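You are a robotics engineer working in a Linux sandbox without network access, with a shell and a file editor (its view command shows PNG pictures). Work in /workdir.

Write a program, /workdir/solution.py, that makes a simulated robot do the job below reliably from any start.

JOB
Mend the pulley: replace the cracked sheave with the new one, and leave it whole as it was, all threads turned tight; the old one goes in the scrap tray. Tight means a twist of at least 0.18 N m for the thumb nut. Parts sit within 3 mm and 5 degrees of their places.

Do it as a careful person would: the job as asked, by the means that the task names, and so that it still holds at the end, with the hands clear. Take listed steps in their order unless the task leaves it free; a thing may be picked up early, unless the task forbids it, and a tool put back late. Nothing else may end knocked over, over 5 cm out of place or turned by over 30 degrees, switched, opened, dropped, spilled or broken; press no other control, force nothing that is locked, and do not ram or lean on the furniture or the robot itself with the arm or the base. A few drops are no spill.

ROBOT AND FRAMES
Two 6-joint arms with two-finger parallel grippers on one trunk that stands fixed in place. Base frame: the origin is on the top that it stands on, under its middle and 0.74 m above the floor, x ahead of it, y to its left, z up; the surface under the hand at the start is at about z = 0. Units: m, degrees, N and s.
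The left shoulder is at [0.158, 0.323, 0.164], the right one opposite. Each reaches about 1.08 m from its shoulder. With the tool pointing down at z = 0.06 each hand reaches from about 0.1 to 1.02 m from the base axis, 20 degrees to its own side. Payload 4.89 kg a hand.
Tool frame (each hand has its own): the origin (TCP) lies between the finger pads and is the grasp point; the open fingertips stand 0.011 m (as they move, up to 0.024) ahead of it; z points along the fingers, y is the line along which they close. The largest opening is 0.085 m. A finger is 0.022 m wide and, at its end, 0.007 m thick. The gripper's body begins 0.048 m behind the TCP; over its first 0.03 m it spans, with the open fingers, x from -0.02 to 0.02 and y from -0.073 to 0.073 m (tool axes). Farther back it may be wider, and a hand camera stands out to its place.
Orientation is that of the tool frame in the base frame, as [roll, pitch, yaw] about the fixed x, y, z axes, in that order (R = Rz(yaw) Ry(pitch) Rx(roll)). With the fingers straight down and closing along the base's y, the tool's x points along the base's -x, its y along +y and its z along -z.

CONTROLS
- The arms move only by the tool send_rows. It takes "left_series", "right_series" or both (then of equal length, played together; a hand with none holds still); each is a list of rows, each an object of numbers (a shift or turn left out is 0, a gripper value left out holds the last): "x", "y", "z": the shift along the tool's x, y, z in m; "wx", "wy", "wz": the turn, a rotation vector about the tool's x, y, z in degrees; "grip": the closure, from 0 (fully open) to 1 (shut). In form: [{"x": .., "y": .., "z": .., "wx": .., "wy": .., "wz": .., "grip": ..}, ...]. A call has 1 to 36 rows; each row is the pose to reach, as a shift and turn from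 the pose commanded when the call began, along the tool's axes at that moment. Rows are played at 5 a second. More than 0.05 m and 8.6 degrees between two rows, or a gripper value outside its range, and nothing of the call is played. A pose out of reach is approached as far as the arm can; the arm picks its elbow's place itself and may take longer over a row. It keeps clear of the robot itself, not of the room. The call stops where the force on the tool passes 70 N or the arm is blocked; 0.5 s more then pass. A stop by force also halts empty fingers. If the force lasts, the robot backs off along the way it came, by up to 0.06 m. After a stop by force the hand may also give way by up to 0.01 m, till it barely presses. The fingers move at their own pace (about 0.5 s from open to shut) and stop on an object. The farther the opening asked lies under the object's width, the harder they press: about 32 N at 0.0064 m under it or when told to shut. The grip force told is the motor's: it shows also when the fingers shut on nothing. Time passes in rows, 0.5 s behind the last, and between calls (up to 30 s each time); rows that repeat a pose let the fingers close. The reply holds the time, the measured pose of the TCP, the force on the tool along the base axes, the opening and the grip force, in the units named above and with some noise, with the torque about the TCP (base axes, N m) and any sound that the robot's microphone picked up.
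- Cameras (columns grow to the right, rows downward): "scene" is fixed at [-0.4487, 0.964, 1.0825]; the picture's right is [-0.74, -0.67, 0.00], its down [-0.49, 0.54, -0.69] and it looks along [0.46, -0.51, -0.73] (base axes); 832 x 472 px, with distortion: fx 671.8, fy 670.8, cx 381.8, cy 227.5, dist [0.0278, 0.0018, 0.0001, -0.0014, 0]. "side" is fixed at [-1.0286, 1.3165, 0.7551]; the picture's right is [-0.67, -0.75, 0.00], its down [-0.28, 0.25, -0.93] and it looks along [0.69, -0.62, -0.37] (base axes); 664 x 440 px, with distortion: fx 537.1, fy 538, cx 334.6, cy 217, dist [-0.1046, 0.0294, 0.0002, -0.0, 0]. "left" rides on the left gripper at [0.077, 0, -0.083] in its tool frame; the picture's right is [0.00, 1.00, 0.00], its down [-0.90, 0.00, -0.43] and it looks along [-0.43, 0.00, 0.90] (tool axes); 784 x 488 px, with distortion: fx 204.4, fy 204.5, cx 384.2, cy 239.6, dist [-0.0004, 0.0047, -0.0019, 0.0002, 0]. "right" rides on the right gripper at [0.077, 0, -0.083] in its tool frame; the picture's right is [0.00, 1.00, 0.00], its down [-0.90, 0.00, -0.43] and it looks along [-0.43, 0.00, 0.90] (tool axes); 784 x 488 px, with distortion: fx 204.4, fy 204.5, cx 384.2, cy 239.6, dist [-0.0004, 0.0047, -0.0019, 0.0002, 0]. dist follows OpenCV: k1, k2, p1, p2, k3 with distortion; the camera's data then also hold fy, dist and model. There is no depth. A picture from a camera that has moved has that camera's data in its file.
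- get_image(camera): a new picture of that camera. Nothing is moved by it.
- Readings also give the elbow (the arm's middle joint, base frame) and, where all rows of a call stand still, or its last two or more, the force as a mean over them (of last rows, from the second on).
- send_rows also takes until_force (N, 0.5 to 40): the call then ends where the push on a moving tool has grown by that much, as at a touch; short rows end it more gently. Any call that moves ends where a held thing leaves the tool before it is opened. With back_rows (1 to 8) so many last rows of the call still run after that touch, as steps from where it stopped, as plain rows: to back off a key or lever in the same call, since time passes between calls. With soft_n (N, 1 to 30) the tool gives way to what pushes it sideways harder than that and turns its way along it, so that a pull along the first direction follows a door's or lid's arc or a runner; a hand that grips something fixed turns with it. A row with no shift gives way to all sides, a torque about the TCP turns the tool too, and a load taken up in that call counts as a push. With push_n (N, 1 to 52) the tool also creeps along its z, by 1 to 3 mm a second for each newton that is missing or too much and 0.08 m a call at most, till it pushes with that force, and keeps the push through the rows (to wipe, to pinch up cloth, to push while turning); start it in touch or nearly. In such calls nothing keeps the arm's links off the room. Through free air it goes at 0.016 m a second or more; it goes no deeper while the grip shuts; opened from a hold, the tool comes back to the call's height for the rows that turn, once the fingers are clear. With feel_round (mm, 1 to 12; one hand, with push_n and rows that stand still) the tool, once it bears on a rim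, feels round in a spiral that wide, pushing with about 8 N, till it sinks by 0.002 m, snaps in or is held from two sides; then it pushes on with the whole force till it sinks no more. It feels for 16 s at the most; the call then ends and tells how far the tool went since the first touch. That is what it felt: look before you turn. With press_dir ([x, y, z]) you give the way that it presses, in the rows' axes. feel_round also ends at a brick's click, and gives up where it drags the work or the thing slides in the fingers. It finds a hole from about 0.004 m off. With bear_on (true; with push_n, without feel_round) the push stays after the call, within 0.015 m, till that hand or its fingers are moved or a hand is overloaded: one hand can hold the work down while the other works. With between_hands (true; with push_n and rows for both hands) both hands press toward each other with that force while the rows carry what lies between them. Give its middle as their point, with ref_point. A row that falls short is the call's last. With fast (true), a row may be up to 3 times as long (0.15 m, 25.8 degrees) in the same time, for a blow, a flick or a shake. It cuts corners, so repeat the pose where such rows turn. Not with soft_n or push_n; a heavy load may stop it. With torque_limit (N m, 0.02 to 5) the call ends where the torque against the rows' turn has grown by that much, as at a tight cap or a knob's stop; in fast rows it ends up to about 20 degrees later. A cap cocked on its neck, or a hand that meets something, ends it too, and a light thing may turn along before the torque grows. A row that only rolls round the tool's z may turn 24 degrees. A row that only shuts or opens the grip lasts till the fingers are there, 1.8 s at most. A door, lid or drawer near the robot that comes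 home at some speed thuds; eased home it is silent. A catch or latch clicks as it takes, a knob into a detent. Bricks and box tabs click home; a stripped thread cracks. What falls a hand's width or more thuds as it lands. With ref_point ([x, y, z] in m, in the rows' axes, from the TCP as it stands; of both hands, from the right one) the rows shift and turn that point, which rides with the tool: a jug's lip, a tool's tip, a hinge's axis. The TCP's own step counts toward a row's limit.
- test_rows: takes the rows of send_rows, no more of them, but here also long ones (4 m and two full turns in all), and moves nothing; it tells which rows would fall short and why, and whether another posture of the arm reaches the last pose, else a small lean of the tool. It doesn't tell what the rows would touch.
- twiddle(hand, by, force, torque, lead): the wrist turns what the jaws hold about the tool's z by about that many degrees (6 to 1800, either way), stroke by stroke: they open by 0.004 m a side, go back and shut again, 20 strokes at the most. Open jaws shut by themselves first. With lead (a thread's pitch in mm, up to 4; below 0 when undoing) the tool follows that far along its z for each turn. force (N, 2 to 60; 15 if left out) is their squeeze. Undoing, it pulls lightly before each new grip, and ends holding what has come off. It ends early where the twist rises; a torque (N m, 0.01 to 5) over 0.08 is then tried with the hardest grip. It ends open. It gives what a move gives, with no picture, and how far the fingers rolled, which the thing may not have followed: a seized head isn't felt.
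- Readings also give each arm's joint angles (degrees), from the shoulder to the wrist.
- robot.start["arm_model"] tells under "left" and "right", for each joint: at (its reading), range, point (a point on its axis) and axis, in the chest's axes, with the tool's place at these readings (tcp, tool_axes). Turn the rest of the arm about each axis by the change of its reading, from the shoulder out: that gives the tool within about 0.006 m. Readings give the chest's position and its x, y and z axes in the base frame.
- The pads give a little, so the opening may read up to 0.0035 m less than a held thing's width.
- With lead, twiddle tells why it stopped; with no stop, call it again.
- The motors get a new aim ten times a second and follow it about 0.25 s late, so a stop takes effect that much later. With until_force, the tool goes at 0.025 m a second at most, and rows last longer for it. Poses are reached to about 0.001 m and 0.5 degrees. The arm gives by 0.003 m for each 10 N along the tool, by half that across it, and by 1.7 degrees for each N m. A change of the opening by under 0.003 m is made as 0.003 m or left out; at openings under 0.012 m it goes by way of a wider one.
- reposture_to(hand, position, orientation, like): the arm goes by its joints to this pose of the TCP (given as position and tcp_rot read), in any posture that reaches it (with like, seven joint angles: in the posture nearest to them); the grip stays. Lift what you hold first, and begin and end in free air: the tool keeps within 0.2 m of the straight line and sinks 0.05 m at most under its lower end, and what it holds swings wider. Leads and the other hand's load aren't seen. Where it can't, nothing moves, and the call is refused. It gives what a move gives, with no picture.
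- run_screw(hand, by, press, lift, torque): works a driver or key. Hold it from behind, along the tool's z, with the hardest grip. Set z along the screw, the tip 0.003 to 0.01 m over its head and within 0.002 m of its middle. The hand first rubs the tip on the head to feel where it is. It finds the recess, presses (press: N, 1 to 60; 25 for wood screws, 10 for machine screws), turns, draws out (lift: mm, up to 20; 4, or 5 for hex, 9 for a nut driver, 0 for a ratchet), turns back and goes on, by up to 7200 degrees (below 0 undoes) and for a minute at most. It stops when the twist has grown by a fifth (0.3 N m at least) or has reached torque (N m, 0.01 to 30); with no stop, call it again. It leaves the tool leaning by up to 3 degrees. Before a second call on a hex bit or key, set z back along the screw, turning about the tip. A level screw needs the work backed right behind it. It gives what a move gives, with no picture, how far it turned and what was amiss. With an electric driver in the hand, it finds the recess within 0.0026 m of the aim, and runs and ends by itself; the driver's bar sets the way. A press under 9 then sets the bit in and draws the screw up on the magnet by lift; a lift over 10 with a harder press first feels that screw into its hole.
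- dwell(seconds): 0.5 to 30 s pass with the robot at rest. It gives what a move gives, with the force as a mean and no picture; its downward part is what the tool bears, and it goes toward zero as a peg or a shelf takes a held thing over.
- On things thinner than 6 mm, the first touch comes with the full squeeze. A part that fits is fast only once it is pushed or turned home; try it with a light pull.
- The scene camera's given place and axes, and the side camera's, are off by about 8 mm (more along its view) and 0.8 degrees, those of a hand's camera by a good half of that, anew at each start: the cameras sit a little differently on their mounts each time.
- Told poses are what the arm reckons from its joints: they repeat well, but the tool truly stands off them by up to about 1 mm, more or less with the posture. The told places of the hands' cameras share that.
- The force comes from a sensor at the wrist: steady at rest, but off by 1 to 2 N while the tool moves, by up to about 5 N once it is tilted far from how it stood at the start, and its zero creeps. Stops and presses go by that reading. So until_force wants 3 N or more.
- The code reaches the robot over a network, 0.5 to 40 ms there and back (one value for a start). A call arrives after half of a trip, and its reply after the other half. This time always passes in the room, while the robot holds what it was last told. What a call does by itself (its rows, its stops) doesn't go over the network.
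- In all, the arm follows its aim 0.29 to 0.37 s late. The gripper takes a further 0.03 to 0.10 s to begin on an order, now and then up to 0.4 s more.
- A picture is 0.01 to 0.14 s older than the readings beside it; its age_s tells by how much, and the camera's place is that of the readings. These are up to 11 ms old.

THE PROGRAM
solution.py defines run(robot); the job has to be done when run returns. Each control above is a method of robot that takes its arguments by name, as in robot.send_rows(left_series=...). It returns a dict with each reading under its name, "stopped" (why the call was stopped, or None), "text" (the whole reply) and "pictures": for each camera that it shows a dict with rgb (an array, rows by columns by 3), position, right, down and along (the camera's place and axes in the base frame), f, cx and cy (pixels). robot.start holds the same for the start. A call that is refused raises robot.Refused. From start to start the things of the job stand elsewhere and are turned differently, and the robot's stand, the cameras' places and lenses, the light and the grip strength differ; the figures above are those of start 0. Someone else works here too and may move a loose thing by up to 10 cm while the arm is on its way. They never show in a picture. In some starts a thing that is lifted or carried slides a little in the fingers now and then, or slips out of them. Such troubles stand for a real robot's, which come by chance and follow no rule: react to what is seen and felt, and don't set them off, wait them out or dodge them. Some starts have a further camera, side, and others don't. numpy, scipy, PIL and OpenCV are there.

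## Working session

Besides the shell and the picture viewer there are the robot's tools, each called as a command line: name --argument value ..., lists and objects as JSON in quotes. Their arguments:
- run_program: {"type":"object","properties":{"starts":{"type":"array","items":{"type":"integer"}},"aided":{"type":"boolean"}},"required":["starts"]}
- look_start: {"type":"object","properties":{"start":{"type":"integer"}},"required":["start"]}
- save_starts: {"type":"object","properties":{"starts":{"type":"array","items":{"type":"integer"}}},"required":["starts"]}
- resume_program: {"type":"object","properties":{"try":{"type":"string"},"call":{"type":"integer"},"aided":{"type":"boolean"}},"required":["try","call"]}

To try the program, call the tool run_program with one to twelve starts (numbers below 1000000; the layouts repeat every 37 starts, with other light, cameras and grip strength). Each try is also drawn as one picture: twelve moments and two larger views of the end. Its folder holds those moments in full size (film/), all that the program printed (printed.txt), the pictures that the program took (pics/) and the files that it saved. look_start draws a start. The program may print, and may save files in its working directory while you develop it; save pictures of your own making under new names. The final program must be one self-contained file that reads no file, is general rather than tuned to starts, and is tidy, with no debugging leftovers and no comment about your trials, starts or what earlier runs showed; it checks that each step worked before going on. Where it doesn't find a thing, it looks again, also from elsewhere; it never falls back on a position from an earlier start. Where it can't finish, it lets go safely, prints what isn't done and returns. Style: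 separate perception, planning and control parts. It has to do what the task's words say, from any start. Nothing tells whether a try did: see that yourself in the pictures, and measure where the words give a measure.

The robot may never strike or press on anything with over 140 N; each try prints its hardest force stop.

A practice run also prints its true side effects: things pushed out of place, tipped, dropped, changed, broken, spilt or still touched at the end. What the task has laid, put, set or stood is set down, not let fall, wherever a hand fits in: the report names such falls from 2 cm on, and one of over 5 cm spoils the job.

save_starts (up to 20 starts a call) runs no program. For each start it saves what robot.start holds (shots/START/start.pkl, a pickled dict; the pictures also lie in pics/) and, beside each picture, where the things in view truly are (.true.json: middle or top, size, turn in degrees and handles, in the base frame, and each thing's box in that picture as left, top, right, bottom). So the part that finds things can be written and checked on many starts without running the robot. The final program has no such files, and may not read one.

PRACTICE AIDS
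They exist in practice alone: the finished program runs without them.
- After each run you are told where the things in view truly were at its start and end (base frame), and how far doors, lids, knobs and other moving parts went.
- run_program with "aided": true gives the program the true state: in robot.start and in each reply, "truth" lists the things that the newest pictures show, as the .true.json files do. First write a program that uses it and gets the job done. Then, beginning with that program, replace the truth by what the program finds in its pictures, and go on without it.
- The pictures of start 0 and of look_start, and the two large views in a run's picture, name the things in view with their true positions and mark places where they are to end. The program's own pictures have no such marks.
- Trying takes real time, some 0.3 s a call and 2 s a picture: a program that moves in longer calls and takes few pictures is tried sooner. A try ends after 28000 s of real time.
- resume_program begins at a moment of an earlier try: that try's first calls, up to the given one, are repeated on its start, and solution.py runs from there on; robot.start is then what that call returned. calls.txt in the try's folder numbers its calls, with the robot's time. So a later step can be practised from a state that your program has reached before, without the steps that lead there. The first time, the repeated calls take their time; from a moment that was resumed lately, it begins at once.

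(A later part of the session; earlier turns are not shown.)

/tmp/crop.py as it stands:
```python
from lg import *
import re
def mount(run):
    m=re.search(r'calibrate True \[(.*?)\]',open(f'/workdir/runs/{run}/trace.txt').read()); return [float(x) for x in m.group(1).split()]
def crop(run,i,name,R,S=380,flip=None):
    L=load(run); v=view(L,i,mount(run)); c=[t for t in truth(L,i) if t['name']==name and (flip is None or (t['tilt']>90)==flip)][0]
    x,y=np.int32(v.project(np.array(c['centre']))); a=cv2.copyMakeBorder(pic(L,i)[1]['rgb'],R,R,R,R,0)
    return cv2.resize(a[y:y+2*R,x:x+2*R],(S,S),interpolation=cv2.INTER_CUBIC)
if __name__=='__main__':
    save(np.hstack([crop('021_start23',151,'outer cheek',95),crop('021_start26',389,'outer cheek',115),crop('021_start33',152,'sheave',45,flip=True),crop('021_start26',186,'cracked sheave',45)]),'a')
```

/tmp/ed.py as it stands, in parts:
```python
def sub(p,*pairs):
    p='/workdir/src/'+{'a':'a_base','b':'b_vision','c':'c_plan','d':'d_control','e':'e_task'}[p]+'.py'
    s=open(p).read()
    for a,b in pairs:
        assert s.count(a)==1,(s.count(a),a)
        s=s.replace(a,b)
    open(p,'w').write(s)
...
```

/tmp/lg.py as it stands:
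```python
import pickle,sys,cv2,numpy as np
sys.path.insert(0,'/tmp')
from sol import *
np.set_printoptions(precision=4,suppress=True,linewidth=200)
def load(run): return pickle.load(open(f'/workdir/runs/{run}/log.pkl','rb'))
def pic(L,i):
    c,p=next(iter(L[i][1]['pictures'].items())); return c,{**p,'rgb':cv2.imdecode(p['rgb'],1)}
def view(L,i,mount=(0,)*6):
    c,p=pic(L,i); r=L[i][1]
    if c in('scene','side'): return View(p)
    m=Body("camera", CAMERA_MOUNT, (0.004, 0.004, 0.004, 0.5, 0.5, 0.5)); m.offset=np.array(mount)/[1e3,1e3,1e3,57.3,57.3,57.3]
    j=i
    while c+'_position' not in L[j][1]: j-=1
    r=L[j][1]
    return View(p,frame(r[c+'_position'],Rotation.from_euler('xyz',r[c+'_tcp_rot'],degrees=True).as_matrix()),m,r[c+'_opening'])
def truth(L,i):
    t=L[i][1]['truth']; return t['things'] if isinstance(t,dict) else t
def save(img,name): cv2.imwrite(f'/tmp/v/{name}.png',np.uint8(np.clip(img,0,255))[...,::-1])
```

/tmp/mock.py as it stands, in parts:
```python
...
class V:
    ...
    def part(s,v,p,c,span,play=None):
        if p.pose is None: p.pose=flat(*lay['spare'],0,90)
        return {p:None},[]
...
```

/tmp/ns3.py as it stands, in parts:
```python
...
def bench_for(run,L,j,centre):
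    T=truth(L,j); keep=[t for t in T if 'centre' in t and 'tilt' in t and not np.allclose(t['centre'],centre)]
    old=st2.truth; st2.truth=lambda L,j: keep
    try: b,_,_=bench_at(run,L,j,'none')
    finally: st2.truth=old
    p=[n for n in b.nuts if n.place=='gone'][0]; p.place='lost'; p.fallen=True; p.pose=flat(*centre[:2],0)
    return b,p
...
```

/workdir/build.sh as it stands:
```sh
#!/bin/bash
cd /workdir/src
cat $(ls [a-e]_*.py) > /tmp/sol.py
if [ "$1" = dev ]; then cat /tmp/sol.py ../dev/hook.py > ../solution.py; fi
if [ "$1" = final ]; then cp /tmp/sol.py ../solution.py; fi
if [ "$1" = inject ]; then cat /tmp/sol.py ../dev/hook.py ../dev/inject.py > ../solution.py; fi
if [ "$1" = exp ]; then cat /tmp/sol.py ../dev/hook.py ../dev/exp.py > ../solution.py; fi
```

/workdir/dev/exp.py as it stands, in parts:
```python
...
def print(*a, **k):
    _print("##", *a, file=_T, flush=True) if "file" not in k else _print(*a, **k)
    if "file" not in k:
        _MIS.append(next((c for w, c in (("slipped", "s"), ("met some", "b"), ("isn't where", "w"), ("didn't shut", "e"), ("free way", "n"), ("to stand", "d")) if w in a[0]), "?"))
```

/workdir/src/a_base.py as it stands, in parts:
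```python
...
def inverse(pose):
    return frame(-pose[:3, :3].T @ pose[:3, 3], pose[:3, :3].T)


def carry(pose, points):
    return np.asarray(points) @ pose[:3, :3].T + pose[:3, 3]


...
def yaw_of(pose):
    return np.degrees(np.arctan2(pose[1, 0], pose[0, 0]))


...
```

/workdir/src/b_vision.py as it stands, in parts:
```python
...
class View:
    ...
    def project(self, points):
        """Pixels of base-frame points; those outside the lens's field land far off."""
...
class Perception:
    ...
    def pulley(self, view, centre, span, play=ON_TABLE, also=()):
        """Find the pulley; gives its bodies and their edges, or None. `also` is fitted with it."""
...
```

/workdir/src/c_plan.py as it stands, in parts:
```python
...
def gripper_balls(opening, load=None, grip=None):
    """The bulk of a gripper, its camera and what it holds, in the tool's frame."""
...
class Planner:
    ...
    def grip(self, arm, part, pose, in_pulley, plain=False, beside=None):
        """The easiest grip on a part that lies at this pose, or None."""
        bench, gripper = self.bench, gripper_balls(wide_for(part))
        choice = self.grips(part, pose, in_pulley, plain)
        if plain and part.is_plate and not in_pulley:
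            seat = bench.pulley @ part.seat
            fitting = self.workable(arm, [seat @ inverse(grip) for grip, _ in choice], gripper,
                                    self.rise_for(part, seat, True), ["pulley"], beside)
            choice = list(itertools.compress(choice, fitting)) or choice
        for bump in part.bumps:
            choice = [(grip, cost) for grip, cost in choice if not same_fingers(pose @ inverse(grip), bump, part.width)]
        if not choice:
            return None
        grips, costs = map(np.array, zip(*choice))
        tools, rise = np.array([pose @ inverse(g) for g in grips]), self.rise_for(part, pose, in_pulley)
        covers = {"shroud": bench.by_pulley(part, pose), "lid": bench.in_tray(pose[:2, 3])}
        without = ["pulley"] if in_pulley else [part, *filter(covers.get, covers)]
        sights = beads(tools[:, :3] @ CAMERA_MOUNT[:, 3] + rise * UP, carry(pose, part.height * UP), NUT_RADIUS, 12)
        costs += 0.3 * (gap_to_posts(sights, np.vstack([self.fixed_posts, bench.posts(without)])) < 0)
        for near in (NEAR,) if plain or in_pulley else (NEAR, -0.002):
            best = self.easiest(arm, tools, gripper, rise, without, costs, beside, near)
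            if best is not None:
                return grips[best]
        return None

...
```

```bash
cd /tmp; cat > e36.py <<'E'
from ed import *
sub('c',('''        without = ["pulley"] if in_pulley else [part, *filter(covers.get, covers)]
''','''        without = ["pulley"] if in_pulley else [part, *filter(covers.get, covers)]
        if covers["shroud"] and not (in_pulley or plain):
            gripper = np.vstack([gripper, gripper_balls(part.width)])
'''))
E
python3 e36.py; cd /workdir; ./build.sh exp; sed -n 1,290p src/c_plan.py; python3 /tmp/mock.py 3 9
```

```text
# ======================================================================================
# Planning
# ======================================================================================

def beads(start, end, radius, count):
    """Balls along a line, each as x, y, z, radius."""
    points = np.linspace(*np.broadcast_arrays(start, end), count, axis=-2)
    return np.concatenate([points, np.full((*points.shape[:-1], 1), radius)], -1)


def gap_to_balls(balls, others):
    """For each row of balls its least gap to the others, which may differ from row to row."""
    a, b = balls[..., :3], np.swapaxes(others[..., :3], -1, -2)
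    squares = (a * a).sum(-1, keepdims=True) + (b * b).sum(-2, keepdims=True) - 2 * a @ b
    return ((np.sqrt(np.maximum(squares, 0)) - others[..., None, :, 3]).min(-1) - balls[..., 3]).min(-1)


def gap_to_posts(balls, posts):
    """For each row of balls its least gap to upright cylinders (x, y, radius, top)."""
    aside = np.hypot(balls[..., :1] - posts[:, 0], balls[..., 1:2] - posts[:, 1]) - posts[:, 2]
    above = balls[..., 2:3] - posts[:, 3]
    gaps = np.where((aside > 0) & (above > 0), np.hypot(aside, above), np.maximum(aside, above))
    return (gaps.min(-1) - balls[..., 3]).min(-1)


def gripper_balls(opening, load=None, grip=None):
    """The bulk of a gripper, its camera and what it holds, in the tool's frame."""
    tip = finger_tip(opening)
    balls = [(0, 0, -0.09, 0.042), (-0.035, 0, -0.1, 0.028), (0.08, 0, -0.09, 0.026), (0.05, 0, -0.11, 0.025)]
    for side in (-1, 1):
        balls += [(0, side * (0.035 + 0.2 * opening), -0.06, 0.022), (0, side * (opening / 2 + 0.012), tip - 0.045, 0.018)]
        balls += [(x, side * (opening / 2 + 0.004), tip - back, 0.006) for x in (-0.006, 0.006) for back in (0.006, 0.02)]
    if load is not None:
        rim, _ = outline(0, PLATE_HALF * load.is_plate, load.width / 2 - 0.004, 0.016)
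        balls += [(*point, 0.004) for point in carry(grip, rim + 0.004 * UP)]
    return np.array(balls)


Posture = namedtuple("Posture", "tool joints slack trunk forearm wrist")


class Arm:
    """An arm's kinematics and bulk, with how it now stands and what it holds.

    A stance is the TCP's place, x and y of the tool's z axis, and the last joint's angle.
    `grip` is the pose of the held part in the tool's frame, `caution` a further gap to be
    kept from the robot itself, and `dead_ends` are stances to which no way was found.
    """

    UPPER, FORE, OFFSET, LINK, TOOL = 0.425, 0.392, 0.134, 0.1, 0.242
    # The robot keeps other links this much further from each ball of a trunk.
    KEPT_OFF = np.outer([0.016] * 4 + [0.024] * 19, (0, 0, 0, 1))
    LOWEST = np.array([-168, -90, 22, -60, 25, -170])
    HIGHEST = np.array([168, 107, 162, 267, 155, 170])

    def __init__(self, name, start):
        self.name, self.side = name, 1 if name == "right" else -1
        self.shoulder = np.add(start["chest position"], start["arm_model"][name]["point"][0])
        aside = (0.3, 0.2) if name == "right" else (-0.1, 0.41)
        self.rest = np.array([*(self.shoulder[:2] + aside), CRUISE, 0, 0, 0])
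        self.stance = self.opening = self.load = self.grip = self.other = None
        self.caution, self.dead_ends = 0.0, []

    def solve(self, stances):
        """The elbow-up posture for each stance. Its slack is how far it is inside the joints' ranges."""
        stances = np.atleast_2d(stances)
        z = np.column_stack([stances[:, 3:5], -np.sqrt(1 - (stances[:, 3:5] ** 2).sum(1))])
        centre = stances[:, :3] - self.TOOL * z
        out = centre - self.shoulder
        radius = np.maximum(np.hypot(out[:, 0], out[:, 1]), self.OFFSET)
        heading = np.arctan2(out[:, 1], out[:, 0]) - self.side * np.arcsin(self.OFFSET / radius)
        ahead = np.column_stack([np.cos(heading), np.sin(heading), 0 * heading])
        lateral = self.side * np.cross(UP, ahead)
        link = self.side * np.cross(z, lateral)
        link /= np.linalg.norm(link, axis=1, keepdims=True)
        knee = centre - self.LINK * link
        wrist = knee - self.OFFSET * lateral
        forth, rise = ((wrist - self.shoulder) * ahead).sum(1), wrist[:, 2] - self.shoulder[2]
        bend = np.arccos(np.clip((forth ** 2 + rise ** 2 - self.UPPER ** 2 - self.FORE ** 2)
                                 / (2 * self.UPPER * self.FORE), -1, 1))
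        lean = np.arctan2(forth, rise) - np.arctan2(self.FORE * np.sin(bend), self.UPPER + self.FORE * np.cos(bend))
        elbow = self.shoulder + self.UPPER * (np.sin(lean)[:, None] * ahead + np.cos(lean)[:, None] * UP)
        nod = lean + bend + np.arctan2(link[:, 2], (link * ahead).sum(1))
        joints = np.degrees([self.side * heading, lean, bend, nod, np.arccos((z * lateral).sum(1))]).T
        joints = np.column_stack([wrap(joints[:, 0]), joints[:, 1:], stances[:, 5]])
        slack = np.minimum(joints - self.LOWEST, self.HIGHEST - joints).min(1)
        slack = np.minimum(slack, 1000 * (radius - self.OFFSET - 0.03))

        roll = np.radians(self.side * stances[:, 5:])
        x = -np.cos(roll) * link - np.sin(roll) * np.cross(z, link)
        tool = np.tile(np.eye(4), (len(stances), 1, 1))
        tool[:, :3] = np.stack([x, np.cross(z, x), z, stances[:, :3]], -1)
        trunk = np.hstack([beads(self.shoulder - 0.1 * UP + 0 * z, self.shoulder + 0.02 * UP, 0.066, 4),
                           beads(self.shoulder + 0.05 * lateral, self.shoulder + 0.155 * lateral, 0.063, 4),
                           beads(self.shoulder + 0.138 * lateral, elbow + 0.138 * lateral, 0.057, 11),
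                           beads(elbow + 0.155 * lateral, elbow, 0.065, 4)])
        joints_of_wrist = np.hstack([beads(wrist - 0.015 * lateral, knee, 0.048, 4),
                                     beads(knee - 0.015 * link, centre, 0.048, 4),
                                     beads(centre - 0.02 * z, centre + 0.12 * z, 0.045, 5)])
        return Posture(tool, joints, slack, trunk, beads(elbow, wrist, 0.046, 11), joints_of_wrist)

    def stances(self, poses):
        poses = np.reshape(poses, (-1, 4, 4))
        stances = np.column_stack([poses[:, :3, 3], poses[:, :2, 2], np.zeros(len(poses))])
        unrolled = self.solve(stances).tool
        x, y = ((poses[:, :3, 0] * unrolled[:, :3, axis]).sum(1) for axis in (0, 1))
        stances[:, 5] = self.side * np.degrees(np.arctan2(y, x))
        return stances

    def pose(self, stance):
        return self.solve(stance).tool[0]

    def gripper(self, opening=None):
        return gripper_balls(self.opening if opening is None else opening, self.load, self.grip)

    @staticmethod
    def placed(posture, balls):
        """Balls given in the tool's frame, in the base frame."""
        centres = balls[:, :3] @ np.swapaxes(posture.tool[:, :3, :3], 1, 2) + posture.tool[:, None, :3, 3]
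        return np.concatenate([centres, np.broadcast_to(balls[:, 3:], (*centres.shape[:2], 1))], -1)

    def shunned(self, posture, hand):
        """The balls that the other arm has to keep out of."""
        return np.hstack([posture.trunk + self.KEPT_OFF, np.hstack([posture.forearm, posture.wrist]) + (0, 0, 0, 0.008), hand])

    def bulk(self, stance, gripper):
        posture = self.solve(stance)
        return self.shunned(posture, self.placed(posture, gripper))[0]

    def efforts(self, stances):
        """How far it is to each stance; the base joint can't turn through its back."""
        swings = self.solve(stances).joints[:, 0] - self.solve(self.stance).joints[0, 0]
        level = np.array([1, 1, 0, 1, 1, 1])
        failures = sum(effort(stances * level, end * level) < 0.06 for end in self.dead_ends)
        return effort(stances, self.stance) + 0.002 * np.abs(swings) + failures

    def steps(self, start, end, length, degrees):
        """Stances from start (left out) to end, so close that no step is longer or turns more."""
        shares = np.linspace(0, 1, 41)
        posture = self.solve(start + shares[:, None] * (end - start))
        turns = Rotation.from_matrix(posture.tool[:, :3, :3])
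        efforts = np.max([np.full(40, np.linalg.norm(end[:3] - start[:3]) / 40 / length),
                          np.degrees((turns[:-1].inv() * turns[1:]).magnitude()) / degrees,
                          np.abs(wrap(np.diff(posture.joints, axis=0))).max(1) / degrees], 0)
        total = np.append(0, np.cumsum(efforts + 1e-9))
        shares = np.interp(np.linspace(0, total[-1], int(total[-1]) + 2)[1:], total, shares)
        return start + shares[:, None] * (end - start)


def effort(a, b):
    """A measure of the way between stances, in metres."""
    change = np.subtract(a, b)
    return (np.linalg.norm(change[..., :3], axis=-1) + 0.15 * np.linalg.norm(change[..., 3:5], axis=-1)
            + 0.0003 * np.abs(change[..., 5]))


def grip_on(part, yaw, tilt=0.0, along=0.0):
    """The part's pose in the tool's frame when the pads hold it by its rim, just over its foot."""
    axes = pointing_down(yaw, tilt)
    lowest = (0.002 if part.shape == "nut" else 0.0015) + 0.011 * abs(axes[2, 0])
    middle = max(lowest + 0.002, min(part.height, PLATE_TOP))
    reach = finger_tip(part.width) + (middle - lowest) / axes[2, 2]
    return inverse(frame((along, 0, middle) - reach * axes[:, 2], axes))


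def wide_for(part):
    """The opening with which the fingers pass round a part."""
    return part.width + 0.018


def lowest_tip(tool, part):
    """The height of the fingertips' lowest corner as they shut on a part."""
    corners = [box_corners((-0.011, 0.011), (-opening / 2 - 0.007, opening / 2 + 0.007), (finger_tip(opening),))
               for opening in (part.width, wide_for(part))]
    return carry(tool, np.vstack(corners))[:, 2].min()


def same_fingers(tool, other, opening):
    """Whether the fingertips are in about the same two places at both tool poses."""
    tips = np.array([(0, side * opening / 2, finger_tip(opening)) for side in (-1, 1)])
    return any(np.abs(carry(tool, tips) - carry(other, pair)).max() < 0.012 for pair in (tips, tips[::-1]))


def any_grips(part, pose, ground):
    """Grips across the rim of a part that may lie anyhow, as deep as the ground allows, with their costs."""
    rim, tip = SHAPES[part.shape][0], finger_tip(part.width)
    level = np.degrees(np.arctan2(-pose[2, 0], pose[2, 1]))
    alongs = (0, -0.02, 0.02, -0.035, 0.035) if part.is_plate else (0,)
    for yaw in (90, 270) if part.is_plate else level + np.arange(0, 360, 10):
        across = pose[:3, :3] @ turn("z", yaw)[:, 0]
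        if abs(across[2]) > 0.45:
            continue
        side = np.cross(UP, across) / np.hypot(*across[:2])
        for lean, along, depth in itertools.product(LEANS, alongs, (0.011, 0.003)):
            axes = np.column_stack([side, across, np.cross(side, across)]) @ turn("y", -lean)
            line = carry(pose, np.linspace((along, 0, rim.bottom), (along, 0, rim.top), 5))
            tool = frame(line[2] - (tip - depth) * axes[:, 2], axes)
            tool = shifted(tool, max(0.0, ground + 0.0015 - lowest_tip(tool, part)) * UP)
            x, _, z = carry(inverse(tool), line).T
            bite = np.minimum(tip - z, 0.011 - np.abs(x)).max()
            if bite > 0.003:
                grip = inverse(tool) @ pose
                slant = 180 - tilt_of(grip)
                yield grip, 0.015 * slant + 0.005 * abs(lean) + 10 * abs(along) + abs(across[2]) - 10 * bite


def attitude(part, grip):
    """The pose on a level ground in which a held part can be let go: upright, if the tool can lean so far.

    Else a plate is stood on an end, to tip over upright, and a round part on its rim or upside down,
    to be taken afresh. It hangs a little where the fingertips land first.
    """
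    for degrees in (0, -15, 15, *((-ON_END, ON_END) if part.is_plate else (-90, 90)), 180):
        pose = part.resting(part.upset(grip[1, :3], degrees), 0.0)
        tool, more = pose @ inverse(grip), 26 if abs(degrees) == ON_END else 1
        if min(LEANS) - more < np.degrees(np.arctan2(-tool[2, 0], -tool[2, 2])) < max(LEANS) + more:
            break
    return shifted(pose, max(0.0, -lowest_tip(tool, part)) * UP)


CRUISE = LEAFLET_TOP + 0.075  # a TCP this high passes over all that stands on the table
OVER_PINS = MAT_TOP + STUD_TOP + 0.021  # what is this high passes over the pulley
ROOM, NEAR = 0.008, 0.003  # the gaps kept on the way and at work
LEANS = (0, -15, 15, -25, 25, -35, 35, -45, 45, -55)  # of the tool; above zero its camera goes down
ON_END = 68  # the tilt from which a plate that is stood on an end tips over upright
SHOVES = (0.03, 0.06, 0.09, 0.12)  # how far a part may be pushed
ASIDES = (0, -0.004, 0.004, -0.008, 0.008, -0.013, 0.013)  # how far off its middle
SWEEP = 66  # how far a hand turns a nut in one stroke while the other hand holds the pulley

# The camera stand between the arms, as posts and as balls.
STAND_POSTS = np.array([(0, 0, 0.052, 0.047), (0.058, -0.013, 0.016, 0.112), (0.058, 0.013, 0.016, 0.112),
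                        *((x, 0, 0.028, 0.112) for x in np.linspace(-0.1, 0.04, 6))])
STAND_BALLS = beads((0, 0, 0.11), (-0.17, 0, 0.82), 0.023, 30)


class Planner:
    """Chooses poses and ways that keep the arms off the room, the things and each other."""

    def __init__(self, bench, arms):
        self.bench, (self.left, self.right) = bench, arms
        self.left.other, self.right.other = self.right, self.left
        self.fixed_posts = np.vstack([STAND_POSTS, *((*arm.shoulder[:2], 0.077, 0.03) for arm in arms)])
        # The robot keeps each hand, reckoned as wide open, out of these balls round the arms' feet.
        self.feet = np.array([(*arm.shoulder[:2], z, radius) for arm in arms for z, radius in ((0.02, 0.091), (0.064, 0.101))])
        self.open_hand = gripper_balls(0.085)
        # Till the mat is found, the room is known to be free only as far as the arms first stood.
        balls = np.vstack([arm.bulk(arm.stance, arm.gripper()) for arm in arms])
        self.first_span = (balls[:, 0] + balls[:, 3]).max() + 0.02, (balls[:, 1] - balls[:, 3]).min() - 0.05
        self.random = np.random.default_rng(0)

    # ---- Clearance -------------------------------------------------------------------

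    def gap_to_leaflet(self, balls):
        x, y, z = np.moveaxis(carry(inverse(self.bench.leaflet), balls[..., :3]), -1, 0)
        face = (z * LEAFLET_LEAN - x * LEAFLET_TOP) / np.hypot(LEAFLET_LEAN, LEAFLET_TOP)
        sides = np.stack([face, z - LEAFLET_TOP, x - LEAFLET_DEPTH, np.abs(y) - LEAFLET_HALF])
        return (sides.max(0) - 1.4 * balls[..., 3]).min(1) - 0.01

    def clearance(self, arm, stances, gripper, without=(), beside=None):
        """The least gap at each stance; `beside` is the other arm's bulk, if not as it stands."""
        posture = arm.solve(stances)
        hand = arm.placed(posture, gripper)
        whole = np.hstack([posture.trunk[:, 4:], posture.forearm, posture.wrist, hand])
        if beside is None:
            beside = arm.other.bulk(arm.other.stance, arm.other.gripper())
        own = [gap_to_balls(whole, STAND_BALLS) - 0.005, gap_to_balls(arm.shunned(posture, hand), beside) - 0.005,
               gap_to_balls(np.hstack([posture.wrist[:, 4:], hand]), posture.trunk + arm.KEPT_OFF),
               gap_to_balls(hand, posture.forearm), gap_to_balls(arm.placed(posture, self.open_hand), self.feet)]
        gaps = [np.min(own, 0) - arm.caution, (hand[:, :4, 2] - hand[:, :4, 3]).min(1) - MAT_TOP,
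                gap_to_posts(np.hstack([posture.wrist, hand]), np.vstack([self.fixed_posts, self.bench.posts(without)]))]
        if self.bench.mat is None:
            front, flank = self.first_span
            gaps.append((hand[..., 2] - hand[..., 3]).min(1) - LEAFLET_TOP - 0.02)
        else:
            front, flank = self.bench.walls
            gaps.append(self.gap_to_leaflet(whole))
        gaps += [front - (whole[..., 0] + whole[..., 3]).max(1), (whole[..., 1] - whole[..., 3]).min(1) - flank]
        gaps.append(np.where(posture.slack < 0, 0.0005 * posture.slack - 0.004, np.inf))
        return np.min(gaps, 0)

    def at_rest(self, arm):
        return arm.bulk(arm.rest, self.open_hand)

    def workable(self, arm, poses, gripper, rise, without, beside=None, near=NEAR):
        """Which tool poses the hand can come down to from `rise` above them."""
        stances = arm.stances(poses)
        good = np.arange(len(stances))
        for share, margin in ((0, near), (1, ROOM), (0.33, near), (0.67, near)):
3 ok calls 344 rows 2148 pics 34 cpu 6 | r:new(35) 9, r:fir 8, r:sec 10, r:out 15, r:upp 14, r:mid 20 
9 ok calls 331 rows 2062 pics 33 cpu 6 | r:fir 8, r:sec 8, r:out 14, r:upp 10, r:mid 19 
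```

run_program --starts '[37,12,31,14,26,5,9,17]' --aided true

```text
start 37: the program ran to its end; ended at 842 s after 372 calls; force stops 0; side effects: none; picture: runs/034_start37/film.png
truly, at the start (base frame, m): pulley shell middle [0.12, 0.159, 0.037], turned -55.0 degrees; sheave middle [-0.051, 0.469, 0.007], turned 10.0 degrees; middle plate middle [0.132, 0.142, 0.039], turned -55.0 degrees; sheave middle [0.132, 0.142, 0.043], turned -55.0 degrees; outer cheek middle [0.132, 0.142, 0.055], turned -55.0 degrees; thumb nut middle [0.105, 0.18, 0.066], turned -55.0 degrees; thumb nut middle [0.159, 0.105, 0.066], turned -55.0 degrees; cracked sheave middle [0.132, 0.142, 0.019], turned -55.0 degrees; scrap top [0.117, -0.14, 0.004], turned -90.0 degrees; leaflet middle [0.396, 0.212, 0.133], turned -89.0 degrees; scrap tray middle [0.117, -0.14, 0.015], turned -90.0 degrees
truly, at the end (base frame, m): pulley shell middle [0.12, 0.158, 0.037], turned -54.0 degrees; sheave middle [0.171, 0.257, 0.01], turned 161.0 degrees; middle plate middle [0.132, 0.141, 0.039], turned -54.0 degrees; sheave middle [0.133, 0.142, 0.043], turned -54.0 degrees; outer cheek middle [0.132, 0.141, 0.056], turned -54.0 degrees; thumb nut middle [0.192, 0.048, 0.01], turned 171.0 degrees; thumb nut middle [0.134, 0.033, 0.01], turned -129.0 degrees; cracked sheave middle [0.132, 0.142, 0.019], turned -54.0 degrees; scrap top [0.117, -0.14, 0.004], turned -90.0 degrees; scrap tray middle [0.117, -0.14, 0.015], turned -90.0 degrees
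112 17 T3/0  ok 
136 4  ok 
149 39 S90/90 T90/90 T89/90  ok 
230 49 S89/21 T15/19 be ok 
288 17 T0/0  ok 
314 55 T179/180 T179/180 T90/90 T90/90  ok

start 12: the program ran to its end; ended at 746 s after 332 calls; force stops 0; side effects: none; picture: runs/034_start12/film.png
truly, at the start (base frame, m): pulley shell middle [0.194, 0.083, 0.037], turned -66.0 degrees; sheave middle [0.085, 0.276, 0.007], turned 1.0 degrees; middle plate middle [0.203, 0.064, 0.039], turned -66.0 degrees; sheave middle [0.203, 0.064, 0.043], turned -66.0 degrees; outer cheek middle [0.203, 0.064, 0.055], turned -66.0 degrees; thumb nut middle [0.184, 0.106, 0.066], turned -66.0 degrees; thumb nut middle [0.221, 0.022, 0.066], turned -66.0 degrees; cracked sheave middle [0.203, 0.064, 0.019], turned -66.0 degrees; scrap top [0.217, -0.19, 0.004], turned -90.0 degrees; leaflet middle [0.45, 0.121, 0.133], turned -90.0 degrees; scrap tray middle [0.217, -0.19, 0.015], turned -90.0 degrees
truly, at the end (base frame, m): pulley shell middle [0.195, 0.083, 0.037], turned -64.0 degrees; sheave middle [0.276, 0.12, 0.01], turned 2.0 degrees; middle plate middle [0.205, 0.065, 0.039], turned -63.0 degrees; outer cheek middle [0.205, 0.065, 0.056], turned -64.0 degrees; thumb nut middle [0.168, -0.024, 0.01], turned 108.0 degrees; thumb nut middle [0.131, 0.037, 0.01], turned -79.0 degrees; scrap top [0.217, -0.19, 0.004], turned -90.0 degrees; scrap tray middle [0.217, -0.19, 0.015], turned -90.0 degrees; leaflet middle [0.45, 0.121, 0.133], turned -90.0 degrees
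76 21 T0/0  ok 
107 6  ok 
121 41 T3/0 e ok 
203 50 S90/0 T164/0 T0/0  ok 
262 35 T50/54  ok 
306 23 T3/0  ok

start 31: the program ran to its end; ended at 1053 s after 445 calls; force stops 0; side effects: ab nut0 on the floor; picture: runs/034_start31/film.png
truly, at the start (base frame, m): pulley shell middle [0.311, 0.087, 0.037], turned -82.0 degrees; sheave middle [0.288, 0.367, 0.007], turned -109.0 degrees; middle plate middle [0.314, 0.066, 0.039], turned -82.0 degrees; sheave middle [0.314, 0.066, 0.043], turned -82.0 degrees; outer cheek middle [0.314, 0.066, 0.055], turned -82.0 degrees; thumb nut middle [0.308, 0.112, 0.066], turned -82.0 degrees; thumb nut middle [0.32, 0.021, 0.066], turned -82.0 degrees; cracked sheave middle [0.314, 0.066, 0.019], turned -82.0 degrees; scrap top [0.317, -0.14, 0.004], turned -90.0 degrees; leaflet middle [0.586, 0.125, 0.133], turned -95.0 degrees; scrap tray middle [0.317, -0.14, 0.015], turned -90.0 degrees
truly, at the end (base frame, m): pulley shell middle [0.31, 0.087, 0.037], turned -81.0 degrees; sheave middle [0.39, 0.164, 0.01], turned -144.0 degrees; middle plate middle [0.313, 0.067, 0.039], turned -81.0 degrees; outer cheek middle [0.314, 0.067, 0.056], turned -81.0 degrees; thumb nut middle [-0.382, 0.295, -0.727], turned 169.0 degrees; thumb nut middle [0.24, 0.048, 0.01], turned -84.0 degrees; scrap top [0.317, -0.14, 0.004], turned -90.0 degrees; scrap tray middle [0.317, -0.14, 0.015], turned -90.0 degrees
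70 47 T179/180 T179/180 T89/90  ok 
126 33 T2/0 ee ok 
168 91 T179/180 T95/90 T179/180 T90/90 T90/90 s ok 
300 19 T25/26  ok 
328 68 T12/180 T179/180 T93/90 S90/90 T0/0 s LATE 
405 38  FAIL the second thumb nut can't be found

start 14: the program ran to its end; ended at 589 s after 245 calls; force stops 0; side effects: none; picture: runs/034_start14/film.png
truly, at the start (base frame, m): pulley shell middle [0.262, 0.035, 0.037], turned -106.0 degrees; sheave middle [0.252, 0.344, 0.007], turned 164.0 degrees; middle plate middle [0.256, 0.015, 0.039], turned -106.0 degrees; sheave middle [0.256, 0.015, 0.043], turned -106.0 degrees; outer cheek middle [0.256, 0.015, 0.055], turned -106.0 degrees; thumb nut middle [0.269, 0.059, 0.066], turned -106.0 degrees; thumb nut middle [0.243, -0.029, 0.066], turned -106.0 degrees; cracked sheave middle [0.256, 0.015, 0.019], turned -106.0 degrees; scrap top [0.267, -0.19, 0.004], turned -90.0 degrees; leaflet middle [0.501, 0.111, 0.133], turned -84.0 degrees; scrap tray middle [0.267, -0.19, 0.015], turned -90.0 degrees
truly, at the end (base frame, m): pulley shell middle [0.265, 0.035, 0.037], turned -99.0 degrees; sheave middle [0.335, -0.024, 0.01], turned 104.0 degrees; middle plate middle [0.262, 0.015, 0.039], turned -99.0 degrees; outer cheek middle [0.262, 0.015, 0.056], turned -99.0 degrees; thumb nut middle [0.18, 0.024, 0.01], turned -147.0 degrees; scrap top [0.267, -0.19, 0.004], turned -90.0 degrees; scrap tray middle [0.267, -0.19, 0.015], turned -90.0 degrees; leaflet middle [0.501, 0.111, 0.133], turned -84.0 degrees
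73 30 T41/50  ok 
112 58 T179/180 T179/180 T90/90 T90/90  ok 
179 19 T45/50  ok 
240 4 S32/37  FAIL the second thumb nut is out of reach TILT 37

start 26: the program ran to its end; ended at 742 s after 327 calls; force stops 0; side effects: none; picture: runs/034_start26/film.png
truly, at the start (base frame, m): pulley shell middle [0.285, 0.187, 0.037], turned -128.0 degrees; sheave middle [0.307, 0.365, 0.007], turned -159.0 degrees; middle plate middle [0.272, 0.17, 0.039], turned -128.0 degrees; sheave middle [0.272, 0.17, 0.043], turned -128.0 degrees; outer cheek middle [0.272, 0.17, 0.055], turned -128.0 degrees; thumb nut middle [0.3, 0.207, 0.066], turned -128.0 degrees; thumb nut middle [0.243, 0.134, 0.066], turned -128.0 degrees; cracked sheave middle [0.272, 0.17, 0.019], turned -128.0 degrees; scrap top [0.267, -0.19, 0.004], turned -90.0 degrees; leaflet middle [0.525, 0.008, 0.133], turned -95.0 degrees; scrap tray middle [0.267, -0.19, 0.015], turned -90.0 degrees
truly, at the end (base frame, m): pulley shell middle [0.284, 0.186, 0.037], turned -128.0 degrees; sheave middle [0.205, 0.228, 0.01], turned -128.0 degrees; middle plate middle [0.271, 0.17, 0.039], turned -128.0 degrees; sheave middle [0.271, 0.17, 0.043], turned -129.0 degrees; outer cheek middle [0.272, 0.17, 0.056], turned -128.0 degrees; thumb nut middle [0.297, 0.063, 0.01], turned -16.0 degrees; thumb nut middle [0.336, 0.135, 0.01], turned 134.0 degrees; cracked sheave middle [0.271, 0.17, 0.019], turned -128.0 degrees; scrap top [0.264, -0.19, 0.004], turned -90.0 degrees; scrap tray middle [0.264, -0.19, 0.015], turned -90.0 degrees; leaflet middle [0.525, 0.008, 0.133], turned -95.0 degrees
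72 6  ok 
86 44 T179/180 T90/90 T90/90  ok 
139 39 S89/0 T1/0  ok 
219 35 T6/0 e ok 
263 16 T0/0  ok 
288 36 T179/180 ddd ok

start 5: the program ran to its end; ended at 815 s after 354 calls; force stops 0; side effects: none; picture: runs/034_start5/film.png
truly, at the start (base frame, m): pulley shell middle [0.317, 0.225, 0.037], turned -52.0 degrees; sheave middle [0.2, 0.487, 0.007], turned 159.0 degrees; middle plate middle [0.329, 0.208, 0.039], turned -52.0 degrees; sheave middle [0.329, 0.208, 0.043], turned -52.0 degrees; outer cheek middle [0.329, 0.208, 0.055], turned -52.0 degrees; thumb nut middle [0.301, 0.245, 0.066], turned -52.0 degrees; thumb nut middle [0.357, 0.172, 0.066], turned -52.0 degrees; cracked sheave middle [0.329, 0.208, 0.019], turned -52.0 degrees; scrap top [0.317, -0.14, 0.004], turned -90.0 degrees; leaflet middle [0.552, 0.222, 0.133], turned -85.0 degrees; scrap tray middle [0.317, -0.14, 0.015], turned -90.0 degrees
truly, at the end (base frame, m): pulley shell middle [0.317, 0.225, 0.037], turned -52.0 degrees; sheave middle [0.264, 0.145, 0.01], turned 69.0 degrees; middle plate middle [0.331, 0.209, 0.039], turned -52.0 degrees; sheave middle [0.33, 0.209, 0.043], turned -52.0 degrees; outer cheek middle [0.33, 0.208, 0.056], turned -52.0 degrees; thumb nut middle [0.228, 0.216, 0.01], turned -172.0 degrees; thumb nut middle [0.362, 0.138, 0.01], turned -94.0 degrees; cracked sheave middle [0.33, 0.209, 0.019], turned -52.0 degrees; scrap top [0.317, -0.14, 0.004], turned -90.0 degrees; scrap tray middle [0.317, -0.14, 0.015], turned -90.0 degrees
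88 17 T23/23  ok 
114 16 T1/0  ok 
139 6  ok 
186 40 T179/180 T89/90 T90/90  ok 
235 47 S179/152 T179/180 T179/-1 T90/90  ok 
291 61 S90/90 T179/180 T179/-1 T89/90 b ok

start 9: the program ran to its end; ended at 919 s after 375 calls; force stops 0; side effects: none; picture: runs/034_start9/film.png
truly, at the start (base frame, m): pulley shell middle [0.292, 0.18, 0.037], turned -79.0 degrees; sheave middle [0.384, 0.408, 0.007], turned 136.0 degrees; middle plate middle [0.296, 0.159, 0.039], turned -79.0 degrees; sheave middle [0.296, 0.159, 0.043], turned -79.0 degrees; outer cheek middle [0.296, 0.159, 0.055], turned -79.0 degrees; thumb nut middle [0.287, 0.205, 0.066], turned -79.0 degrees; thumb nut middle [0.305, 0.114, 0.066], turned -79.0 degrees; cracked sheave middle [0.296, 0.159, 0.019], turned -79.0 degrees; scrap top [0.317, -0.14, 0.004], turned -90.0 degrees; leaflet middle [0.573, 0.238, 0.133], turned -99.0 degrees; scrap tray middle [0.317, -0.14, 0.015], turned -90.0 degrees
truly, at the end (base frame, m): pulley shell middle [0.294, 0.181, 0.037], turned -76.0 degrees; sheave middle [0.384, 0.408, 0.007], turned 136.0 degrees; middle plate middle [0.299, 0.161, 0.039], turned -76.0 degrees; sheave middle [0.299, 0.161, 0.043], turned -77.0 degrees; outer cheek middle [0.299, 0.161, 0.056], turned -76.0 degrees; thumb nut middle [0.229, 0.132, 0.01], turned 135.0 degrees; thumb nut middle [0.372, 0.17, 0.01], turned 80.0 degrees; cracked sheave middle [0.299, 0.161, 0.019], turned -76.0 degrees; scrap top [0.317, -0.14, 0.004], turned -90.0 degrees; scrap tray middle [0.317, -0.14, 0.015], turned -90.0 degrees
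58 29 S90/0 T4/0  ok 
96 54 S90/90 S90/90 S89/90 T90/90 bb ok 
159 43 T179/180 T90/90 T90/90  ok 
244 66 S179/148 T179/-1 T179/-1 T90/90 T90/90  ok 
319 7  ok 
335 38 T90/90 T90/90  ok

start 17: the program ran to its end; ended at 700 s after 318 calls; force stops 0; side effects: none; picture: runs/034_start17/film.png
truly, at the start (base frame, m): pulley shell middle [0.274, 0.181, 0.037], turned -54.0 degrees; sheave middle [0.183, 0.394, 0.007], turned 132.0 degrees; middle plate middle [0.286, 0.164, 0.039], turned -54.0 degrees; sheave middle [0.286, 0.164, 0.043], turned -54.0 degrees; outer cheek middle [0.286, 0.164, 0.055], turned -54.0 degrees; thumb nut middle [0.259, 0.201, 0.066], turned -54.0 degrees; thumb nut middle [0.313, 0.127, 0.066], turned -54.0 degrees; cracked sheave middle [0.286, 0.164, 0.019], turned -54.0 degrees; scrap top [0.267, -0.19, 0.004], turned -90.0 degrees; leaflet middle [0.546, 0.041, 0.133], turned -94.0 degrees; scrap tray middle [0.267, -0.19, 0.015], turned -90.0 degrees
truly, at the end (base frame, m): pulley shell middle [0.274, 0.18, 0.037], turned -52.0 degrees; sheave middle [0.226, 0.096, 0.01], turned 99.0 degrees; middle plate middle [0.286, 0.163, 0.039], turned -52.0 degrees; sheave middle [0.287, 0.163, 0.043], turned -51.0 degrees; outer cheek middle [0.286, 0.163, 0.056], turned -52.0 degrees; thumb nut middle [0.348, 0.218, 0.01], turned -108.0 degrees; thumb nut middle [0.32, 0.093, 0.01], turned 72.0 degrees; cracked sheave middle [0.287, 0.163, 0.019], turned -51.0 degrees; scrap top [0.267, -0.19, 0.004], turned -90.0 degrees; scrap tray middle [0.267, -0.19, 0.015], turned -90.0 degrees; leaflet middle [0.546, 0.041, 0.133], turned -94.0 degrees
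72 23 T4/0  ok 
104 29 T12/14  ok 
142 6  ok 
189 30 T179/180 T90/90  ok 
228 16 T0/0  ok 
253 62 T179/180 T179/180 T90/90 T90/90 s LATE TILT 90
```

```bash
cd /workdir; tail -22 runs/034_start14/trace.txt | cut -c1-220; cat /tmp/ns3.py | head -40; cat /tmp/lastq.py
```

```text
229 r shut_on<grasp<unscrew<take 1 t527 [0.2687, 0.0606, 0.0911] q7 160.4 F [-0.14, -0.43, 0.53] Tz -0.02 op 0.026  
230 r roll_to<unscrew<take<take 16 t531 [0.2683, 0.0603, 0.0918] q7 -160.2 F [0.1, -0.2, 0.8] Tz 0.0 op 0.026  
231 r open_to<unscrew<take<take 1 t531 [0.2683, 0.0603, 0.0917] q7 -160.2 F [0.26, -0.06, 0.33] Tz 0.01 op 0.0356  
232 r roll_to<unscrew<take<take 14 t535 [0.2683, 0.06, 0.0918] q7 160.0 F [-0.5, -0.7, 1.4] Tz 0.0 op 0.0356  
233 r shut_on<grasp<unscrew<take 1 t536 [0.2683, 0.0599, 0.0919] q7 160.1 F [-0.27, -1.33, 1.74] Tz 0.0 op 0.0255  
234 r roll_to<unscrew<take<take 15 t540 [0.2686, 0.0601, 0.0927] q7 -140.3 F [-0.2, -0.7, 1.2] Tz -0.01 op 0.0255  
235 r wait<is_anchored<unscrew<take 3 t541 [0.2687, 0.0602, 0.0929] q7 -140.2 F [-0.39, -0.94, 1.09] Tz -0.01 op 0.0255  
236 r is_anchored<unscrew<take<take 4 t542 [0.2686, 0.0603, 0.0947] q7 -140.2 F [-0.18, -0.35, 0.64] Tz 0.0 op 0.0255  
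237 r go<slide<rise<take 4 t544 [0.2681, 0.0598, 0.1189] q7 -140.2 F [0.6, -1.0, 0.4] Tz -0.01 op 0.0255  
238 r go<travel<_throw<trial 12 t547 [0.2649, 0.077, 0.1209] q7 -50.9 F [0.2, -0.7, 0.4] Tz -0.01 op 0.0255  
239 r go<travel<_throw<trial 11 t549 [0.2629, 0.0919, 0.122] q7 30.6 F [0.1, -0.4, 0.0] Tz -0.01 op 0.0255  
240 r _throw<trial<_exp<_run_code 1 t550 [0.2629, 0.0919, 0.122] q7 30.6 F [0.07, -0.43, 0.2] Tz -0.01 op 0.0385  
## Mishap: the second thumb nut slipped from the fingers.
241 r go<travel<view_of<fell_home 8 t553 [0.275, 0.086, 0.1536] q7 -22.3 F [-0.1, 0.3, 0.3] Tz -0.01 op 0.0851  
242 PIC right look<view_of<fell_home<find_part
    pulley [ 0.2608  0.0172  0.0035 80.5652] shell 0.50/20 e(-0.8 2.4 1.0 -0.4); crack 0.00/0; middl 0.00/0 e(-1.2 2.1 0.5 -0.4); sheav 0.00/0 e(-74.2 41.1 33.5); cheek 0.95/183 e(-0.6 1.0 0.5 -0.3); nut 0.09/56 e(-6.7 -
243 r go<travel<view_of<inspect 2 t556 [0.2702, 0.1181, 0.1284] q7 -19.6 F [0.0, -1.0, 0.4] Tz 0.01 op 0.0851  
244 PIC right look<view_of<inspect<find_part
    sightings second thumb nut [(0.904, 0.273, 0.098, 23.8), (0.494, 0.251, 0.054, 23.8), (0.38, 0.243, 0.034, 23.8)]
    part None None
    ANYHOW second thumb nut True True [0.275 0.094 0.012] tilt 32 | true [([0.275, 0.095, 0.013], 37)]
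245 r go<travel<rest<leave 11 t589 [0.3594, -0.2205, 0.3399] q7 -0.2 F [-0.2, -0.1, 0.4] Tz -0.02 op 0.0851  
from st2 import *
import st2, itertools
D=pickle.load(open('/tmp/nutset.pkl','rb'))
rng=np.random.default_rng(0)
def bench_for(run,L,j,centre):
    T=truth(L,j); keep=[t for t in T if 'centre' in t and 'tilt' in t and not np.allclose(t['centre'],centre)]
    old=st2.truth; st2.truth=lambda L,j: keep
    try: b,_,_=bench_at(run,L,j,'none')
    finally: st2.truth=old
    p=[n for n in b.nuts if n.place=='gone'][0]; p.place='lost'; p.fallen=True; p.pose=flat(*centre[:2],0)
    return b,p
if __name__=='__main__':
    half=int(sys.argv[1])
    up=[d for d in D if not d['down'] and ('reach_for' in d['where'] or 'inspect' in d['where'] or 'take_stock' in d['where']) and np.abs(d['px']-(384,200)).max()<90]
    S=[d for d in D if d['down']]+[up[k] for k in rng.choice(len(up),min(len(up),260),replace=False)]
    S.sort(key=lambda d:(d['run'],d['i'])); out=[]
    for n,(run,ds) in enumerate(itertools.groupby(S,lambda d:d['run'])):
        if n%2!=half: continue
        L=load(run)
        for d in ds:
            try: b,p=bench_for(run,L,d['i'],d['centre'])
            except Exception as e: continue
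            v=view(L,d['i'],d['mount'])
            x,y=np.int32(d['px']); mask=np.zeros(v.image.shape[:2],bool); mask[max(y-110,0):y+110,max(x-110,0):x+110]=True
            v.image=np.float16(v.image*mask[...,None]) if v.image.dtype!=np.uint8 else v.image*mask[...,None]
            out.append((d,b,p,v))
    import zlib; open(f'/tmp/nutcases{half}.z','wb').write(zlib.compress(pickle.dumps(out),1)); print(len(out))
from lg import *
import re
rows=[]
for a in sys.argv[1:]:
    run,*ids=a.split(':')
    L=load(run); ims=[]
    for i in ids:
        c,p=pic(L,int(i)); im=p['rgb'][100:340,230:550]
        ims.append(cv2.resize(im,None,fx=1.5,fy=1.5,interpolation=cv2.INTER_CUBIC))
    rows.append(np.hstack(ims))
save(np.vstack(rows),'last')
```

```bash
cd /tmp; cat st2.py | head -40; cat > /tmp/eye2.py <<'E'
from ns3 import *
import time
L=load('034_start14'); i=244
t=[t for t in truth(L,i) if t['name']=='thumb nut' and t['tilt']==37][0]
b,p=bench_for('034_start14',L,i,t['centre'])
c,pp=pic(L,i); v=view(L,i)
px=np.int32(v.project(np.array(t['centre'])))
save(cv2.resize(pp['rgb'][px[1]-60:px[1]+60,px[0]-80:px[0]+80],None,fx=5,fy=5,interpolation=cv2.INTER_CUBIC),'last')
print(b.pulley[:3,3],yaw_of(b.pulley), carry(inverse(b.pulley),t['centre']))
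E
python3 eye2.py
```

```text
from lg import *
from crop import mount
import re,time
TN={'cheek':'outer cheek','nut':'thumb nut'}
def trace_before(run,j):
    out=[]
    for line in open(f'/workdir/runs/{run}/trace.txt'):
        m=re.match(r'(\d+) ',line)
        if m and int(m.group(1))>=j: break
        out.append(line)
    return ''.join(out)
def bench_at(run,L,j,shape):
    "bench rebuilt from the truth, with the part of this shape lost"
    b=Bench(); T=truth(L,j); tr=trace_before(run,j)
    m=re.findall(r'room True \[(.*?)\] \[(.*?)\]',tr)[-1]; a,c=([float(x) for x in s.split()] for s in m)
    b.mat,b.leaflet=flat(a[0],a[1],0,a[2]),flat(c[0],c[1],0,c[2]); b.walls=(a[0]+.43,a[1]-.69)
    t=[float(x) for x in re.findall(r'tray True \[(.*?)\]',tr)[-1].split()]; b.tray=flat(t[0],t[1],0,t[2])
    b.pulley=flat(*[float(x) for x in re.findall(r'pulley \[(.*?)\] shell',tr)[-1].split()])
    for p in b.parts: p.place='gone'
    lost=truth_=None
    for t in T:
        sh={v:k for k,v in TN.items()}.get(t['name'],t['name'])
        cands=[p for p in b.parts if p.shape==sh and p.place=='gone']
        if not cands: continue
        if sh==shape and lost is None and (sh not in('sheave','nut') or min(t['tilt'],180-t['tilt'])>4):
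            lost,truth_=cands[0],t; lost.place='lost'; lost.fallen=True; lost.pose=flat(*t['centre'][:2],0,t['yaw']); continue
        seat=[p for p in cands if np.linalg.norm((b.pulley@p.seat)[:2,3]-t['centre'][:2])<.008]
        if sh=='sheave' and seat:
            p=cands[0]; p.seat=flat(0,0,PLATE_TOP if t['centre'][2]<.03 else .033); p.place='pulley'
        elif seat: seat[0].place='pulley'
        else: p=cands[-1]; p.place='loose'; p.pose=flat(*t['centre'][:2],t['foot_top_z'][0],t['yaw'])
    return b,lost,truth_
def cases(run,name):
    n=0
    for line in open(f'/workdir/runs/{run}/trace.txt'):
        m=re.match(r'(\d+) ',line)
        if m: n=int(m.group(1)); cam=line.split()[2] if ' PIC ' in line else None
        m=re.match(r'\s+ANYHOW %s (True|False)'%name,line)
        if m and cam=='right': yield n,m.group(1)
if __name__=='__main__':
[0.2608 0.0172 0.0035] 80.56519999999999 [ 0.0791 -0.0013  0.0095]
```

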